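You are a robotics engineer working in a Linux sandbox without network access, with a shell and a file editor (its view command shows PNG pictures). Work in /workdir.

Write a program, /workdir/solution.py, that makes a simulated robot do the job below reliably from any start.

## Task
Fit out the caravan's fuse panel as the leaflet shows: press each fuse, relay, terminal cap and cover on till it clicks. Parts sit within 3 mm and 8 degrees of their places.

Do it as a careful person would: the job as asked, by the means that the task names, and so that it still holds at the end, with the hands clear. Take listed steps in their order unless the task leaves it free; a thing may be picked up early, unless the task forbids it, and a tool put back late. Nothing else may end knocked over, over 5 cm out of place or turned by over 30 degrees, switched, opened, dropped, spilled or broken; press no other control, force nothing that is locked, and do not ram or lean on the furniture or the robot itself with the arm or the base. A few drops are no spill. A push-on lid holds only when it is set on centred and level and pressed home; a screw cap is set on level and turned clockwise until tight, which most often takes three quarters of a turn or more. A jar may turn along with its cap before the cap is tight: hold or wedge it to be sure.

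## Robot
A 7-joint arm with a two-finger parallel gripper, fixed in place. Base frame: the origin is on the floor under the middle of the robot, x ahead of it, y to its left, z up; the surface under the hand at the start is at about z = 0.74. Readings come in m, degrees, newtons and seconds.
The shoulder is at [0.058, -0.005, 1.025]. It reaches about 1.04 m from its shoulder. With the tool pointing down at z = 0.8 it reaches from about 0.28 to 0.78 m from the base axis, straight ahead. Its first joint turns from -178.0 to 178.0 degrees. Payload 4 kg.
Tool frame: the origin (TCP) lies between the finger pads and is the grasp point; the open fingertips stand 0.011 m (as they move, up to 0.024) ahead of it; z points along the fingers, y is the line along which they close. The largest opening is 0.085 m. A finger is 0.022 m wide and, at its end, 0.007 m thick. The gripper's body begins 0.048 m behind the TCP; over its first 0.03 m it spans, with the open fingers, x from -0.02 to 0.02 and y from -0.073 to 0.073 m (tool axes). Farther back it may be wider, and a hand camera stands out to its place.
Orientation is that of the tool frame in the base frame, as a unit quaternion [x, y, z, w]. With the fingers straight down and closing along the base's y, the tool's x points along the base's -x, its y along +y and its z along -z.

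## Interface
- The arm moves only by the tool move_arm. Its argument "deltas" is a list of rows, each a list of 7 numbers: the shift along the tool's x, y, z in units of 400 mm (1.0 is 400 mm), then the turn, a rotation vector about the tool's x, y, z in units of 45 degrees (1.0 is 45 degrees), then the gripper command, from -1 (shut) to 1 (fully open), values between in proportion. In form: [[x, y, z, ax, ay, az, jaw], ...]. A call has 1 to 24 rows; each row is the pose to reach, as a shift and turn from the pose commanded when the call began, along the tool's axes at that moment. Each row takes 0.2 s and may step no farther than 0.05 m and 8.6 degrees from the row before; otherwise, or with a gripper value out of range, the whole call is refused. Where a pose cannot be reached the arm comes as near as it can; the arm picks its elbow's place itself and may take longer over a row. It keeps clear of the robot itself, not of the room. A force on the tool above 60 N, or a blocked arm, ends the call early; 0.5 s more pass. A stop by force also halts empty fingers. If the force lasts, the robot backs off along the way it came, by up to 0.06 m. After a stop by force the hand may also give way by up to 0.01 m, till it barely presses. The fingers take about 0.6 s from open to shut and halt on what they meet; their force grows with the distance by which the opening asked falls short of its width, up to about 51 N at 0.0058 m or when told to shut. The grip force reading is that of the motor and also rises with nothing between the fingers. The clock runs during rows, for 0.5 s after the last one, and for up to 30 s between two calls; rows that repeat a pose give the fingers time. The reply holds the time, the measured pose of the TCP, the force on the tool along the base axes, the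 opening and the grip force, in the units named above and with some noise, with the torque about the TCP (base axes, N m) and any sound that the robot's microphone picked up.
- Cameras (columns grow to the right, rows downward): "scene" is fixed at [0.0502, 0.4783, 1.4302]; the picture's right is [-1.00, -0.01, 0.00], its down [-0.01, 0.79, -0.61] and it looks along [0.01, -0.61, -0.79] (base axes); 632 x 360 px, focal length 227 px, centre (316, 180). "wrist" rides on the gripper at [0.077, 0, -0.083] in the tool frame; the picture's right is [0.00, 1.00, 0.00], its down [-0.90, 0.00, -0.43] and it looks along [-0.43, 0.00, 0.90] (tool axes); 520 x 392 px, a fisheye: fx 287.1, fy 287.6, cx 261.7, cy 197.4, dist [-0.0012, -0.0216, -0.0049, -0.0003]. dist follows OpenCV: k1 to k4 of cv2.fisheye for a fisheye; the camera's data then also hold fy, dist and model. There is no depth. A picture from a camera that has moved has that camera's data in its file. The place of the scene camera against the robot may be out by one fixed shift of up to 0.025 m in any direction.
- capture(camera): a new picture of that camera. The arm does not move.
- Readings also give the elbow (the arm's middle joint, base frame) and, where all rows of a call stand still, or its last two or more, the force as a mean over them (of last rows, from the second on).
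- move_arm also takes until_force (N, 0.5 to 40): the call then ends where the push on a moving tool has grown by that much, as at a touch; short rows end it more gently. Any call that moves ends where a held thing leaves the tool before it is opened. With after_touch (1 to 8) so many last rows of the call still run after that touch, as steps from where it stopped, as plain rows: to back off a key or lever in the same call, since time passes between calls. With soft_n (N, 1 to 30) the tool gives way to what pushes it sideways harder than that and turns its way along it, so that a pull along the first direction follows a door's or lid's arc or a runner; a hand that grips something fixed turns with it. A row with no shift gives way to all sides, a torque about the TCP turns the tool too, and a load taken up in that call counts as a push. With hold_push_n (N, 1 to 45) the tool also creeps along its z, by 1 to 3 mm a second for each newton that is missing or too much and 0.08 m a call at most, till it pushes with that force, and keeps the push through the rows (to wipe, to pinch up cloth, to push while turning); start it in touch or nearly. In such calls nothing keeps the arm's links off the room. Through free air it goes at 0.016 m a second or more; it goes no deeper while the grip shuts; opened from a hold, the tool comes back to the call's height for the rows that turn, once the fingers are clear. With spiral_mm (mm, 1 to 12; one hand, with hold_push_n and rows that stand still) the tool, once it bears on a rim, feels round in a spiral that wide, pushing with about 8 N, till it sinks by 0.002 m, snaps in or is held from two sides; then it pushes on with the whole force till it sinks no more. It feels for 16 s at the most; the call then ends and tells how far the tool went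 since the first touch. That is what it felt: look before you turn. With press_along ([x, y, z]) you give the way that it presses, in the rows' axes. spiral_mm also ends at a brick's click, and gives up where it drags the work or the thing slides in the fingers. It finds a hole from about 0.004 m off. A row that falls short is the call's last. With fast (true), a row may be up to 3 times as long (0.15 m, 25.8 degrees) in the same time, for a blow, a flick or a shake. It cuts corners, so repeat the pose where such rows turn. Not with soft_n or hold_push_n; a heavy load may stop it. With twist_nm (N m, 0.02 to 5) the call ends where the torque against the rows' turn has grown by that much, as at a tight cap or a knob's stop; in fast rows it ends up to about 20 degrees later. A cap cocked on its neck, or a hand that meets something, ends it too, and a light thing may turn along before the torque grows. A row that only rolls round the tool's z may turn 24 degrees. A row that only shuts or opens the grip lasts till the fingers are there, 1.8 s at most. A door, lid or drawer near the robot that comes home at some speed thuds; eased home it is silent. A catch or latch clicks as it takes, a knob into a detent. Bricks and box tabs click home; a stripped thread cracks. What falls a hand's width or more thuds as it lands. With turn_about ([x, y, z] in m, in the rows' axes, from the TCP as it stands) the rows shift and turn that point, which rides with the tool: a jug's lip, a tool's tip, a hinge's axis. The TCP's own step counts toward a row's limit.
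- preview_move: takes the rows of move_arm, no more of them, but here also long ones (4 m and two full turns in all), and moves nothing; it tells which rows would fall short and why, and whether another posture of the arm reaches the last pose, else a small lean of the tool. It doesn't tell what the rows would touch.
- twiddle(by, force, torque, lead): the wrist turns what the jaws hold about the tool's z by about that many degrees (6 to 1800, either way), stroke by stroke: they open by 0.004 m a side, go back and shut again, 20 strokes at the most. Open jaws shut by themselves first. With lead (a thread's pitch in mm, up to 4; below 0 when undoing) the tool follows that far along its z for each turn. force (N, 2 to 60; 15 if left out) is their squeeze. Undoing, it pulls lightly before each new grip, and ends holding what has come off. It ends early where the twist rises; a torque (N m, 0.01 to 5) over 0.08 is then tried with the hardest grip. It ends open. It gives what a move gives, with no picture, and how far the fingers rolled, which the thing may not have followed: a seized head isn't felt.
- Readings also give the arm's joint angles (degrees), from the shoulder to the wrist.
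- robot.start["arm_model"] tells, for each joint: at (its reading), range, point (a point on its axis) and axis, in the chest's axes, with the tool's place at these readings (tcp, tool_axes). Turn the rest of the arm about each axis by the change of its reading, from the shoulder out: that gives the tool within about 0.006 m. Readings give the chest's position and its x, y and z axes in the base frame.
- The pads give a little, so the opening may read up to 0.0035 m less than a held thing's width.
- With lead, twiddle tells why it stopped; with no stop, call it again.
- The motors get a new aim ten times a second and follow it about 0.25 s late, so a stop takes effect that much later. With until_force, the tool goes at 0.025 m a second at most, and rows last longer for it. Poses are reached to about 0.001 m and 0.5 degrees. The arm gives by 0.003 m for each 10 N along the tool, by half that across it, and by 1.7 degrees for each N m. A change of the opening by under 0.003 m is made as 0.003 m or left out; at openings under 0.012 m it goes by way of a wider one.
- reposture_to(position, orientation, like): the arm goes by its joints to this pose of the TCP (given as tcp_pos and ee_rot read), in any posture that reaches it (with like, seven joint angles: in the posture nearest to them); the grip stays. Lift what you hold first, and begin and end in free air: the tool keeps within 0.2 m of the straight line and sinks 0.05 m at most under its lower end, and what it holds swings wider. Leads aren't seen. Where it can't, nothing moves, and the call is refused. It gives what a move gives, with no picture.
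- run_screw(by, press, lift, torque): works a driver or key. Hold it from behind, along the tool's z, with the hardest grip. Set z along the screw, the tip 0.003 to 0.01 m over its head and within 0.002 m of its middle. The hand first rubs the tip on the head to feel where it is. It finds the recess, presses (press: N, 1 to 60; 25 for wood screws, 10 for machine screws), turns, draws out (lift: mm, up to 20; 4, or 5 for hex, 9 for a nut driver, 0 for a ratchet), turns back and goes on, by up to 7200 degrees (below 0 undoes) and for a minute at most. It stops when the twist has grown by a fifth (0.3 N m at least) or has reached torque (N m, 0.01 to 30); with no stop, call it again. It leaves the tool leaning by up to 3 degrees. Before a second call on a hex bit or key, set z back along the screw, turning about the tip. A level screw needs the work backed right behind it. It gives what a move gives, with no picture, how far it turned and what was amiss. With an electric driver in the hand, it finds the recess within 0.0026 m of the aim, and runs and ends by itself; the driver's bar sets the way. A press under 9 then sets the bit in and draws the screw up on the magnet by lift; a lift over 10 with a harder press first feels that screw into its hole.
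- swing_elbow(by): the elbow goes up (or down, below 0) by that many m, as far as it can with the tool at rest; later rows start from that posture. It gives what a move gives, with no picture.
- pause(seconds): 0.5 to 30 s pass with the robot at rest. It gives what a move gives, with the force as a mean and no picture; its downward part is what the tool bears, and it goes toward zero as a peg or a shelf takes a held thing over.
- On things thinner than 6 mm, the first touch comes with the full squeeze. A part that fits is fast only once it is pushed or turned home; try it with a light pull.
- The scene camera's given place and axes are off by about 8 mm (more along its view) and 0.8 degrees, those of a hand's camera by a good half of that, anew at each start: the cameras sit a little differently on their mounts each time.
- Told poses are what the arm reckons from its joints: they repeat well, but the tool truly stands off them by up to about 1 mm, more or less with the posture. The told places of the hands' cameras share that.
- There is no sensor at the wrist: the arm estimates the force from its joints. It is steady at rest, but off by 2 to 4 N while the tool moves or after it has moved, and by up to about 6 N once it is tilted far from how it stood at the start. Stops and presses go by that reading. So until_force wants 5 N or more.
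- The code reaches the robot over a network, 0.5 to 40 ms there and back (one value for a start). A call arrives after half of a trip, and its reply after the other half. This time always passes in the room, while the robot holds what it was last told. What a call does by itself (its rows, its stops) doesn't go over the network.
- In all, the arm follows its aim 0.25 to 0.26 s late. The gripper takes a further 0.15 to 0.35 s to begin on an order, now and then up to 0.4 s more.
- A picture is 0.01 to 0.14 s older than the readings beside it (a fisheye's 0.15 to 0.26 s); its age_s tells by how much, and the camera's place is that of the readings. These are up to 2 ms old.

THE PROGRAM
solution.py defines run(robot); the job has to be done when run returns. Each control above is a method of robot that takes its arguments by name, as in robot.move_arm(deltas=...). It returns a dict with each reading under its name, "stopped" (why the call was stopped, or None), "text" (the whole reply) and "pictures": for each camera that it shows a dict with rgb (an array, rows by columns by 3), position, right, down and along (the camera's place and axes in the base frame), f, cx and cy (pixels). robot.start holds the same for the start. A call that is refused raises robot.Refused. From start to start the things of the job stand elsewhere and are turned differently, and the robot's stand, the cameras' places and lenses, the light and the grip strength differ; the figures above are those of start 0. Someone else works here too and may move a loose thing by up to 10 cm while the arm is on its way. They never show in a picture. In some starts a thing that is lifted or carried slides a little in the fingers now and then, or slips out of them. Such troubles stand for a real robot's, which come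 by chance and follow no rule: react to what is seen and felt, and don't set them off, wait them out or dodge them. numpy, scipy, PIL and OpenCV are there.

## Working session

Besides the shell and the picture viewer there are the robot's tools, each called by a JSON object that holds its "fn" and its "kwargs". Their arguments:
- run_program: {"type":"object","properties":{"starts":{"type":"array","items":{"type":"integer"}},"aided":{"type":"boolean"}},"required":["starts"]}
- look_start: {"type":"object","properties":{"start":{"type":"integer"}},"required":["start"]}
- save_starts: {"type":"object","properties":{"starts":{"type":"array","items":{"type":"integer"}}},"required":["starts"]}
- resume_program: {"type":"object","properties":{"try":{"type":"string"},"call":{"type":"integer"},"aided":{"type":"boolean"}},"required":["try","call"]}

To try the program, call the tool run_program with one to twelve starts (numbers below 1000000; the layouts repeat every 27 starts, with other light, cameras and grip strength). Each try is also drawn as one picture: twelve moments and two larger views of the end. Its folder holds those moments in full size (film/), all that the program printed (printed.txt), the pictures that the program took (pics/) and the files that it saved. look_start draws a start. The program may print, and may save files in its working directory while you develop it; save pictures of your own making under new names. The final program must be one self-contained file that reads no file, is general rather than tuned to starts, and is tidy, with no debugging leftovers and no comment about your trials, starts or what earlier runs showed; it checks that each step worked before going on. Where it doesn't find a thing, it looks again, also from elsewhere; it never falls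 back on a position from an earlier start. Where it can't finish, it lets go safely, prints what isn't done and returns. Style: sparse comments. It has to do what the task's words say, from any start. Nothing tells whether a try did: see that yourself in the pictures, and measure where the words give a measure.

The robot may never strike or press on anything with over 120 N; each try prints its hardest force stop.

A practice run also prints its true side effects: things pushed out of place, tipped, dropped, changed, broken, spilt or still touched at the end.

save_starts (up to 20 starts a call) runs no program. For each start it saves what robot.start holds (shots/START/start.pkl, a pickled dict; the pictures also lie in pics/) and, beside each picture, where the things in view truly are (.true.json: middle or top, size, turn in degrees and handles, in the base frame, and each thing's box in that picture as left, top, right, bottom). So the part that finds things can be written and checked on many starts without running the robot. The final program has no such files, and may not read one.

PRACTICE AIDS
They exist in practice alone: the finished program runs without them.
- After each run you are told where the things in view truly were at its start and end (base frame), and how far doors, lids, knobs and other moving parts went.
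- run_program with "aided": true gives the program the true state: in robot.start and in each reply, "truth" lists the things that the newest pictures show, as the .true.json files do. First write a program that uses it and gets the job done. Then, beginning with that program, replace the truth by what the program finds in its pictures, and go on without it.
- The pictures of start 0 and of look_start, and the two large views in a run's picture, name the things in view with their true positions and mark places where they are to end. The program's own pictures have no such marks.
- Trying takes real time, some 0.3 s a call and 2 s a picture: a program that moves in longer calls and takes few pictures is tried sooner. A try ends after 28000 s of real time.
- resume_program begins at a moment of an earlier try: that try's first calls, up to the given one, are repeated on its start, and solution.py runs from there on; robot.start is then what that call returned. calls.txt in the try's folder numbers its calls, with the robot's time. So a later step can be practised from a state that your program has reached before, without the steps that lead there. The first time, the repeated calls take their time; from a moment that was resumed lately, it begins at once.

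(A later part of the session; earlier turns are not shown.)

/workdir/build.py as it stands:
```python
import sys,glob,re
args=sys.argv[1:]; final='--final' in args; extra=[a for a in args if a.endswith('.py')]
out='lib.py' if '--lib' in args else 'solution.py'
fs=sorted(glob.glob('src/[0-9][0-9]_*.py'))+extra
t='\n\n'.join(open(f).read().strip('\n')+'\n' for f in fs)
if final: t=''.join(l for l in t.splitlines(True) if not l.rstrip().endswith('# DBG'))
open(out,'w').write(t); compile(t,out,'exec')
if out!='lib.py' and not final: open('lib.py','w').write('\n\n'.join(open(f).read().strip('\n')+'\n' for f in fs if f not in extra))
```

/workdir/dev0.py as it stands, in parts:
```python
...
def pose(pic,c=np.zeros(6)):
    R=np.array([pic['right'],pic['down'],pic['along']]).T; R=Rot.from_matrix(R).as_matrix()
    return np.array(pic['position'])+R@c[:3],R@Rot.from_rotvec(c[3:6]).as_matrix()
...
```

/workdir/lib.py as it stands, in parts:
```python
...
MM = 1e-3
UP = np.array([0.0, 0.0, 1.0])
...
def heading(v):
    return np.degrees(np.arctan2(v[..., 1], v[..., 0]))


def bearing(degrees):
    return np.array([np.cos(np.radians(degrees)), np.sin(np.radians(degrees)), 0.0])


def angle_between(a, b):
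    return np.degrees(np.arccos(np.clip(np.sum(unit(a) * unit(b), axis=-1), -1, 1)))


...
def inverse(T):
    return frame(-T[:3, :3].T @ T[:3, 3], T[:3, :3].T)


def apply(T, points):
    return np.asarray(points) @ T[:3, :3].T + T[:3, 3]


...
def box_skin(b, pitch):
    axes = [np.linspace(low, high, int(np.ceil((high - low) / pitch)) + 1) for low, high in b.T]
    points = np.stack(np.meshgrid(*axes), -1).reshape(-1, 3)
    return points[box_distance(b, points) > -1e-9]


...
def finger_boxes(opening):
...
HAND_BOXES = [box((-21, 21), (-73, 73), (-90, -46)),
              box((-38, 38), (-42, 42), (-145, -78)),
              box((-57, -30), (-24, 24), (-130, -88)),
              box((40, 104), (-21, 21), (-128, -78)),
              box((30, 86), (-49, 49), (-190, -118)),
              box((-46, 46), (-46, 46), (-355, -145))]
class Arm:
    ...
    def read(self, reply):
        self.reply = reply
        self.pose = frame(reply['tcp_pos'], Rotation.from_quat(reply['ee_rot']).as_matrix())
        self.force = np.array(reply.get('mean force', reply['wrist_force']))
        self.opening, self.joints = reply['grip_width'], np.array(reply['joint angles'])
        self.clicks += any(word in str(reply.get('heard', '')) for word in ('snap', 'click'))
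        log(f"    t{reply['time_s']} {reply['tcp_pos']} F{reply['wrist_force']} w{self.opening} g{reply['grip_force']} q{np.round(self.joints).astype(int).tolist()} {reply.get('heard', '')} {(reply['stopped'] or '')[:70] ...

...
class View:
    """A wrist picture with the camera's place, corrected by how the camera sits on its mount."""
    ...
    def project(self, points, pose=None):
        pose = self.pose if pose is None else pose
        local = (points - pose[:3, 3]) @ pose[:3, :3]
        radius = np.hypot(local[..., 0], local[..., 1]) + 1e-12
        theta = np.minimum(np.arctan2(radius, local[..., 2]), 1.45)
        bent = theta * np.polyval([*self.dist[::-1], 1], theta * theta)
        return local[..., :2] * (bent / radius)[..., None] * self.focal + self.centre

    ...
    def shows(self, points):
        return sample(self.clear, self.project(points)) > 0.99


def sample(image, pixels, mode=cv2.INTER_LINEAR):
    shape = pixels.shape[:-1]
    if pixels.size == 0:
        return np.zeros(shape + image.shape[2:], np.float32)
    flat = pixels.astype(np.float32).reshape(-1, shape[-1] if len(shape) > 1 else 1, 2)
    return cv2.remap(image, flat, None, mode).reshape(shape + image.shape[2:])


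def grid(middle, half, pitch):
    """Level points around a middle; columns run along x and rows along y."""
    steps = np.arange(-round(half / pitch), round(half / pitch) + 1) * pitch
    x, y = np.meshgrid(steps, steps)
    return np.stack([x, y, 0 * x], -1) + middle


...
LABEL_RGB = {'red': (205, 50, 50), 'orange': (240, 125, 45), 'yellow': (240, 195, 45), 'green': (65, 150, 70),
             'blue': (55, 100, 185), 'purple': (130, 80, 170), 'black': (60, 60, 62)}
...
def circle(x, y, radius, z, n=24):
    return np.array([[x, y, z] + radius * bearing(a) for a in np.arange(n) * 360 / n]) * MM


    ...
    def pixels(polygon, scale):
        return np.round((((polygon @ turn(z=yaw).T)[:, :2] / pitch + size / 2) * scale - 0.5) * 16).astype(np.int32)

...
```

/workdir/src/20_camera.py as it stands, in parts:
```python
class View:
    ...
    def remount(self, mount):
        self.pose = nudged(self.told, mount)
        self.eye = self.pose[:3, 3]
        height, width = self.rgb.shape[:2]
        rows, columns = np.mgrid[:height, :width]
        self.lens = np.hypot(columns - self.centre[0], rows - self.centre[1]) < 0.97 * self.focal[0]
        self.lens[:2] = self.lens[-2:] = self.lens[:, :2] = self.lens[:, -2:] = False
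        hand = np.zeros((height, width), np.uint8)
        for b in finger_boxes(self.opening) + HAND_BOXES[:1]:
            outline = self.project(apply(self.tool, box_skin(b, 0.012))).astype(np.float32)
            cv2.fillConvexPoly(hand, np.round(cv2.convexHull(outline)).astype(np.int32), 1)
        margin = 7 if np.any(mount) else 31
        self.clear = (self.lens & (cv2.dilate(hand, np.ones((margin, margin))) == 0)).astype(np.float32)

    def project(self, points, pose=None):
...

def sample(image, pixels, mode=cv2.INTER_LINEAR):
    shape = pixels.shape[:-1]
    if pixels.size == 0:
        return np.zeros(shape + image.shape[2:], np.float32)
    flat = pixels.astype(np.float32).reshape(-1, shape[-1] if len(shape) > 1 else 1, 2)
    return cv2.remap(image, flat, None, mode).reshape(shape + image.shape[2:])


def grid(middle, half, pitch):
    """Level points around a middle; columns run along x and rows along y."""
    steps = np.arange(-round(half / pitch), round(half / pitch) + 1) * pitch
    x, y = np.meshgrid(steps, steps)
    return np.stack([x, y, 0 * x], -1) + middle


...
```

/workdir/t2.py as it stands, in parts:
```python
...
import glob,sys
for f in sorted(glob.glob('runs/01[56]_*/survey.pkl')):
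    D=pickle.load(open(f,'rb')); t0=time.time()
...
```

```bash
cd /workdir
cat > dv.py <<'EOF'
from lib import *
import glob,sys
SETS=sorted(glob.glob('runs/01[56]_*/survey.pkl'))
def load(f):
    D=pickle.load(open(f,'rb')); mount,pan=pickle.load(open(f.replace('survey','cal'),'rb'))
    V=[View(d['picture'],d['tool'],d['opening'],mount) for d in D]; th={}
    for d in D:
        tr=d['truth']; tr=tr['things'] if isinstance(tr,dict) else tr
        for t in tr or []: th[(t['name'],tuple(t['centre']))]=t
    return V,pan,list(th.values())
def crop(v,p,half,out,img=None):
    c=v.project(np.array(p)); s=out/(2*half); M=np.array([[s,0,out/2-0.5-s*c[0]],[0,s,out/2-0.5-s*c[1]]])
    return cv2.warpAffine(v.rgb if img is None else img,M,(out,out),flags=cv2.INTER_CUBIC).clip(0,255).astype(np.uint8),M
def tile(ims,n,f='v/a.png'):
    ims=list(ims)
    while len(ims)%n: ims.append(ims[0]*0)
    cv2.imwrite(f,np.vstack([np.hstack(ims[r:r+n]) for r in range(0,len(ims),n)])[...,::-1])
def best_views(V,p):
    p=np.array(p); return sorted([v for v in V if v.shows(p+np.array([[0,0,0],[.012,0,0],[-.012,0,0],[0,.012,0],[0,-.012,0]])).all()],key=lambda v:np.linalg.norm(v.eye-p)**3/(v.eye[2]-0.74))
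EOF
cat > e4.py <<'EOF'
from dv import *
ims=[]
for f in SETS:
    V,pan,th=load(f); print(f,len(th),[(t['name'],np.round(apply(inverse(pan),t['centre'])/MM).tolist(),t['size'],round(t['yaw']-heading(pan[:3,0])),t['tilt']) for t in th if not t['name'].endswith(('fuse','relay','cap','cover','holder'))], np.median(V[12].rgb[50:200].reshape(-1,3),0))
    row=[]
    for t in sorted(th,key=lambda t:t['name'][::-1]):
        if t['name'].endswith(('fuse','relay','cap')):
            b=best_views(V,t['centre']); row.append(crop(b[0],t['centre'],22,110)[0] if b else np.zeros((110,110,3),np.uint8))
    ims+=(row+[row[0]*0]*15)[:15]
tile(ims,15)
EOF
python3 e4.py
```

```text
runs/015_start5/survey.pkl 21 [('fuse panel leaflet', [90.0, 295.0, 133.0], [0.42, 0.193, 0.265], 2, 0)] [142. 115.  94.]
runs/015_start7/survey.pkl 21 [('fuse panel leaflet', [7.0, 294.0, 133.0], [0.42, 0.193, 0.265], 0, 0)] [132. 105.  84.]
runs/016_start27/survey.pkl 21 [('fuse panel leaflet', [-10.0, 300.0, 133.0], [0.42, 0.193, 0.265], -5, 0)] [139. 114.  94.]
runs/016_start28/survey.pkl 21 [('fuse panel leaflet', [17.0, 316.0, 133.0], [0.42, 0.193, 0.265], -11, 0)] [157. 129. 108.]
runs/016_start29/survey.pkl 19 [] [143. 120.  99.]
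runs/016_start30/survey.pkl 20 [('fuse panel leaflet', [-12.0, 303.0, 133.0], [0.42, 0.193, 0.265], -1, 0)] [172. 134. 105.]
runs/016_start31/survey.pkl 20 [] [158. 127. 105.]
runs/016_start33/survey.pkl 21 [('fuse panel leaflet', [47.0, 291.0, 133.0], [0.42, 0.193, 0.265], 3, 0)] [142. 114.  94.]
runs/016_start35/survey.pkl 21 [('fuse panel leaflet', [8.0, 315.0, 133.0], [0.42, 0.193, 0.265], 3, 0)] [145. 117.  96.]
runs/016_start36/survey.pkl 21 [('fuse panel leaflet', [-31.0, 293.0, 133.0], [0.42, 0.193, 0.265], -3, 0)] [146. 116.  91.]
runs/016_start37/survey.pkl 18 [] [141. 110.  87.]
runs/016_start38/survey.pkl 21 [('fuse panel leaflet', [-2.0, 300.0, 133.0], [0.42, 0.193, 0.265], 8, 0)] [149. 117.  93.]
runs/016_start39/survey.pkl 21 [('fuse panel leaflet', [-1.0, 298.0, 133.0], [0.42, 0.193, 0.265], -10, 0)] [131. 107.  86.]
runs/016_start40/survey.pkl 18 [] [164. 131. 104.]
```

View /workdir/v/a.png

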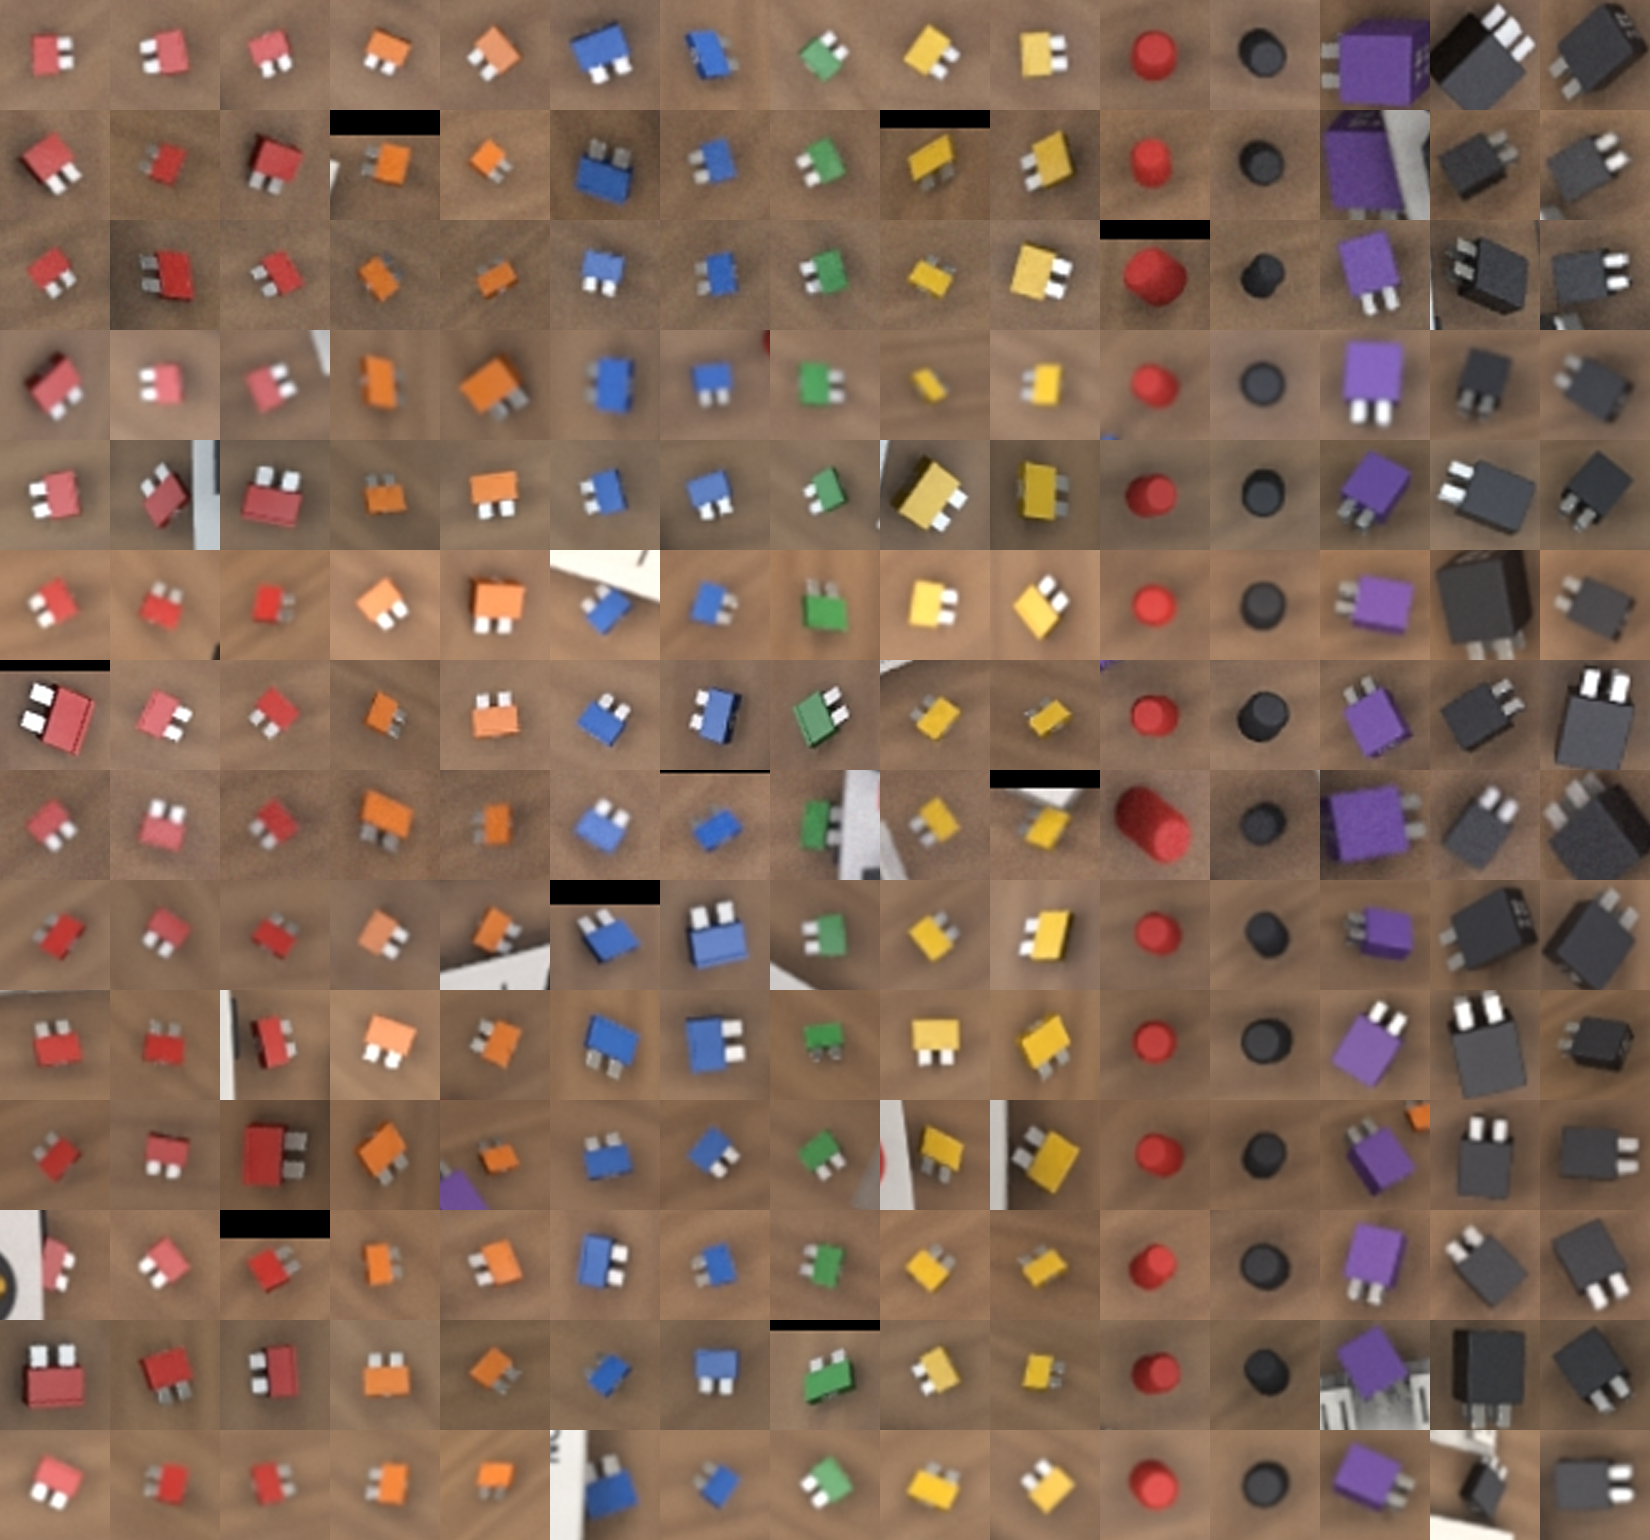

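```bash
cd /workdir && cat > e5.py <<'EOF'
from dv import *
import collections
C=collections.defaultdict(list)
for f in SETS:
    V,pan,th=load(f)
    tp=apply(pan,grid(np.array([0,-0.15,0]),0.06,0.004).reshape(-1,3)*[4,1,1]); wp=apply(pan,grid(np.array([0.026,0,0.0283]),0.008,0.002).reshape(-1,3)*[1,6,1])
    tab=np.concatenate([sample(v.rgb,v.project(tp[v.shows(tp)])) for v in V]); t=np.median(tab,0)
    ws=[np.median(sample(v.rgb,v.project(wp[v.shows(wp)])),0) for v in V if v.shows(wp).sum()>20]; w=np.median(ws,0)
    g=np.array([150,119,96])/t
    print(f[9:17],t.round(),w.round(),(w*g).round(),[int(x[1]) for x in ws],[int(np.median(v.rgb[375:385,240:280])) for v in V[:8]])
    C['table']+=list(tab[::40]*g); C['white']+=[x*g for x in ws]
    for k in th:
        n=k['name']; c=np.array(k['centre']); b=bearing(k['yaw']); s=np.cross(UP,b)
        if n.endswith('fuse'): pts={n.split()[0]:c-b*0.003+UP*0.0025+np.array([0*s,s*.004,-s*.004]),'metal':c+b*0.006+np.array([s*.0046,-s*.0046])}
        elif n.endswith('relay'): pts={n.split()[0]:c-b*0.005+np.array([UP*.008,s*.008,-s*.008,-b*.009])}
        elif n.endswith('cap'): pts={n.split()[0]:c+np.array([UP*.01,s*.005,-s*.005])}
        elif n.endswith('cover'): pts={'cover':c+np.array([b*x+s*y for x in(-.05,-.02,.02,.05) for y in(-.008,0,.008)])}
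        elif n.endswith('holder'): pts={'holder':c+UP*.006+np.array([b*x+s*y for x in(-.045,-.02,.02,.045) for y in(-.015,.015)])}
        else: continue
        for v in best_views(V,c)[:3]:
            for kk,p in pts.items(): C[kk]+=list(sample(v.rgb,v.project(p[v.shows(p)])).reshape(-1,3)*g)
pickle.dump(dict(C),open('v/col.pkl','wb'))
col=dict(table=(150,110,80),white=(255,255,255),metal=(150,150,170),cover=(0,220,220),holder=(255,200,255),**LABEL_RGB); col['black']=(0,0,0)
ims=[np.full((760,760,3),100,np.uint8) for _ in range(2)]
for k,v in C.items():
    v=np.array(v); m=v.max(1); a=(v[:,0]-v[:,1])/(m+30); b=(v[:,1]-v[:,2])/(m+30)
    print(k,len(v),'a',np.percentile(a,[3,15,50,85,97]).round(2),'b',np.percentile(b,[3,15,50,85,97]).round(2),'max',np.percentile(m,[3,15,50,85,97]).round())
    for x,y,z in zip(a,b,m):
        cv2.circle(ims[0],(int(330+x*550),int(400-y*550)),1,col[k],-1); cv2.circle(ims[1],(int(200+(x*.8+y*.6)*800),int(750-z*2.5)),1,col[k],-1)
tile(ims,2)
EOF
python3 e5.py
```

```text
start5/s [145. 117.  96.] [210. 209. 212.] [217. 213. 212.] [215, 210, 186, 198, 219, 208, 203, 217, 200, 216] [37, 37, 27, 33, 37, 28, 39, 36]
start7/s [136. 108.  86.] [186. 183. 181.] [206. 203. 203.] [175, 182, 172, 184, 169, 205, 197, 190, 175, 202] [46, 107, 103, 131, 134, 111, 118, 123]
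start27/ [143. 117.  96.] [198. 202. 205.] [208. 205. 205.] [206, 203, 178, 200, 187, 213, 202, 200, 192, 208] [53, 100, 100, 108, 98, 74, 101, 99]
start28/ [152. 125. 104.] [213. 216. 222.] [210. 206. 205.] [219, 220, 195, 216, 203, 215, 207, 211, 226, 215] [37, 41, 30, 38, 36, 37, 38, 42]
start29/ [134. 112.  91.] [185. 193. 197.] [207. 206. 207.] [183, 191, 193, 207, 174, 186, 203, 210, 192, 209] [53, 115, 109, 118, 109, 122, 110, 117]
start30/ [171. 133. 104.] [239. 230. 223.] [210. 206. 206.] [231, 239, 219, 209, 222, 217, 235, 239, 227, 232] [40, 43, 31, 35, 38, 33, 42, 44]
start31/ [150. 120.  99.] [211. 210. 213.] [212. 208. 207.] [211, 214, 199, 212, 188, 215, 223, 205, 205, 210, 202] [58, 122, 115, 121, 112, 74, 125, 117]
start33/ [145. 115.  96.] [204. 201. 205.] [210. 208. 206.] [189, 195, 203, 199, 193, 203, 206, 207, 198, 213] [30, 34, 31, 33, 31, 31, 35, 33]
start35/ [140. 113.  93.] [195. 194. 197.] [209. 204. 204.] [193, 194, 173, 192, 205, 202, 190, 201, 205] [30, 32, 24, 31, 34, 27, 32, 30]
start36/ [151. 120.  95.] [214. 209. 203.] [212. 207. 206.] [212, 211, 200, 207, 204, 226, 216, 213, 204, 196] [63, 126, 119, 144, 138, 74, 138, 118]
start37/ [138. 107.  85.] [184. 179. 175.] [201. 198. 199.] [198, 178, 171, 177, 178, 222, 202, 178, 178, 185, 196] [54, 100, 96, 102, 140, 77, 109, 108]
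start38/ [148. 116.  92.] [208. 201. 197.] [211. 206. 206.] [193, 200, 200, 202, 198, 212, 209, 214, 201, 197] [32, 35, 29, 32, 32, 33, 36, 32]
start39/ [132. 108.  86.] [183. 185. 184.] [207. 204. 205.] [181, 180, 180, 172, 191, 198, 184, 191, 187, 190, 184] [50, 86, 97, 81, 95, 62, 100, 101]
start40/ [160. 128. 101.] [226. 223. 219.] [212. 208. 207.] [223, 223, 212, 249, 224, 240, 217, 223, 214, 231, 216] [58, 103, 112, 127, 114, 75, 106, 109]
table 2585 a [0.14 0.16 0.17 0.18 0.19] b [0.07 0.12 0.13 0.14 0.15] max [125. 138. 150. 161. 172.]
white 143 a [0.01 0.01 0.01 0.02 0.02] b [-0.   -0.    0.    0.    0.01] max [190. 200. 210. 221. 228.]
red 491 a [0.38 0.42 0.55 0.59 0.61] b [-0.01 -0.    0.02  0.03  0.04] max [146. 183. 200. 218. 230.]
metal 820 a [-0.02  0.01  0.04  0.12  0.21] b [-0.04 -0.01  0.02  0.08  0.23] max [117. 139. 202. 254. 269.]
orange 237 a [0.24 0.3  0.39 0.4  0.41] b [0.15 0.17 0.26 0.28 0.3 ] max [209. 216. 229. 252. 263.]
blue 243 a [-0.23 -0.21 -0.17 -0.12 -0.1 ] b [-0.38 -0.37 -0.34 -0.27 -0.24] max [156. 174. 192. 208. 223.]
yellow 249 a [0.06 0.14 0.18 0.19 0.19] b [0.32 0.35 0.48 0.52 0.54] max [206. 223. 237. 251. 264.]
green 126 a [-0.43 -0.4  -0.33 -0.24 -0.16] b [0.16 0.21 0.3  0.37 0.39] max [107. 140. 156. 174. 190.]
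black 422 a [-0.    0.01  0.02  0.04  0.07] b [-0.05 -0.04 -0.03 -0.01  0.02] max [35. 49. 67. 87. 97.]
purple 160 a [0.05 0.15 0.17 0.19 0.2 ] b [-0.41 -0.41 -0.38 -0.33 -0.08] max [ 76. 112. 156. 169. 182.]
cover 970 a [0.04 0.05 0.08 0.09 0.11] b [0.01 0.02 0.05 0.06 0.08] max [113. 128. 140. 162. 184.]
holder 745 a [-0.01  0.02  0.03  0.04  0.07] b [0.01 0.02 0.03 0.03 0.05] max [160. 196. 230. 248. 260.]
```

View /workdir/v/a.png

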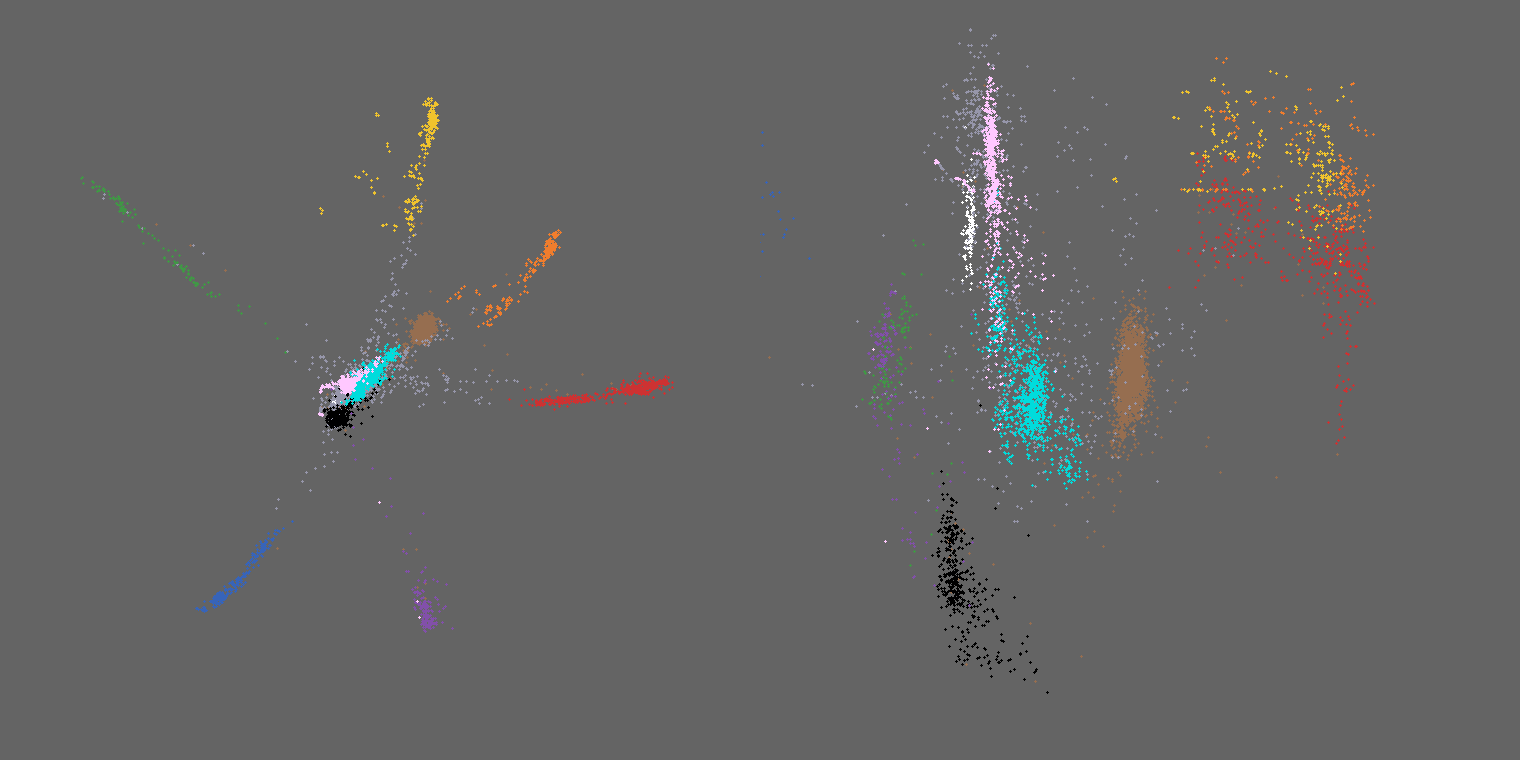

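```bash
cd /workdir && python3 - <<'EOF'
s=open('src/20_camera.py').read()
a=s.index('def sample(');b=s.index('def grid(')
s=s[:a]+'''def sample(image, pixels, mode=cv2.INTER_LINEAR):
    count = pixels.size // 2
    flat = np.zeros((count // 512 + 1, 512, 2), np.float32)
    flat.reshape(-1, 2)[:count] = pixels.reshape(-1, 2)
    values = cv2.remap(image, flat, None, mode, borderMode=cv2.BORDER_REPLICATE)
    return values.reshape(-1, *image.shape[2:])[:count].reshape(pixels.shape[:-1] + image.shape[2:])


'''+s[b:]
s=s.replace('''        hand = np.zeros((height, width), np.uint8)
        for b in finger_boxes(self.opening) + HAND_BOXES[:1]:
            outline = self.project(apply(self.tool, box_skin(b, 0.012))).astype(np.float32)
            cv2.fillConvexPoly(hand, np.round(cv2.convexHull(outline)).astype(np.int32), 1)
        margin = 7 if np.any(mount) else 31
        self.clear = (self.lens & (cv2.dilate(hand, np.ones((margin, margin))) == 0)).astype(np.float32)
''','''        hand = [apply(self.tool, box_skin(b, 0.012)) for b in finger_boxes(self.opening) + HAND_BOXES[:1]]
        self.clear = (self.lens & ~self.covered(hand, 2 if np.any(mount) else 15)).astype(np.float32)

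    def covered(self, clouds, margin):
        """The pixels that convex point clouds cover, with a margin."""
        mask = np.zeros(self.rgb.shape[:2], np.uint8)
        for points in clouds:
            points = points[angle_between(points - self.eye, self.pose[:3, 2]) < 80]
            if len(points) > 2:
                outline = cv2.convexHull(self.project(points).astype(np.float32))
                cv2.fillConvexPoly(mask, np.round(outline * 8).astype(np.int32), 1, shift=3)
        return cv2.dilate(mask, cv2.getStructuringElement(cv2.MORPH_ELLIPSE, (2 * margin + 1,) * 2)) > 0
''')
open('src/20_camera.py','w').write(s)
EOF
cat > src/25_paint.py <<'EOF'
TABLE_RGB = np.array([150, 119, 96], np.float32)
HUES = {'red': (-2, 0.38), 'orange': (32, 0.36), 'yellow': (70, 0.38),
        'green': (138, 0.14), 'blue': (-116, 0.15), 'purple': (-65, 0.16)}


def ramp(values, zero, one):
    return np.clip((values - zero) / (one - zero), 0, 1)


def paint_maps(rgb):
    """For each paint, how surely each pixel has it. The picture is balanced so that the table has TABLE_RGB."""
    red, green, blue = cv2.split(cv2.GaussianBlur(rgb, (0, 0), 0.6))
    light = np.maximum(np.maximum(red, green), blue)
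    a, b = (red - green) / (np.minimum(light, 150) + 30), (green - blue) / (np.minimum(light, 150) + 30)
    strengths = [a * np.cos(np.radians(hue)).item() + b * np.sin(np.radians(hue)).item() for hue, _ in HUES.values()]
    strongest = np.maximum.reduce(strengths)
    maps = {colour: ramp(strength, least - 0.07, least + 0.07) * (strength >= strongest)
            for (colour, (_, least)), strength in zip(HUES.items(), strengths)}
    plain = 1 - np.maximum.reduce(list(maps.values()))
    warmth = cv2.GaussianBlur((0.8 * (red - green) + 0.6 * (green - blue)) / (light + 30), (0, 0), 0.6)
    neutral = plain * ramp(warmth, 0.185, 0.125)
    dark, bright = ramp(light, 115, 85), ramp(light - 600 * warmth, 125, 155)
    maps['black'] = np.minimum(dark, plain * ramp(warmth, 0.15, 0.09))
    maps['metal'] = neutral * ramp(light, 75, 105) * ramp(b, -0.1, -0.05) * ramp(a, -0.1, -0.05)
    maps['white'] = maps['metal'] * bright
    maps['clear'] = maps['metal'] * (1 - bright) * ramp(warmth, 0.0, 0.03)
    maps['table'] = (plain - neutral) * ramp(light, 225, 205) * ramp(np.abs(0.6 * a - 0.8 * b), 0.12, 0.07)
    return maps
EOF
python3 build.py --lib; cat > e6.py <<'EOF'
from dv import *
col=dict(table=(120,90,70),white=(255,255,255),clear=(0,200,200),**LABEL_RGB); col['black']=(0,0,0)
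def gains(V,pan):
    tp=apply(pan,grid(np.array([0,-0.15,0]),0.06,0.004).reshape(-1,3)*[4,1,1])
    return TABLE_RGB/np.median(np.concatenate([sample(v.rgb,v.project(tp[v.shows(tp)])) for v in V]),0)
def show(m,v): 
    im=sum(m[k][...,None]*np.array(c) for k,c in col.items()); w=sum(m[k] for k in col)
    return ((im+np.clip(1-w,0,1)[...,None]*np.array([255,0,255]))*(0.5+0.5*v.clear[...,None])).clip(0,255).astype(np.uint8)
if __name__=='__main__':
    ims=[]
    for i,j in ((2,1),(3,10),(4,7),(5,10),(7,11),(12,3)):
        V,pan,th=load(SETS[i]); g=gains(V,pan); v=V[j]; t=time.time(); m=paint_maps(v.rgb*g); print(time.time()-t,m['red'].dtype)
        ims+=[v.rgb.astype(np.uint8),show(m,v)]
    tile(ims,4)
EOF
python3 e6.py
```

```text
0.024678707122802734 float32
0.013198137283325195 float32
0.015208005905151367 float32
0.011150360107421875 float32
0.009709596633911133 float32
0.009160757064819336 float32
```

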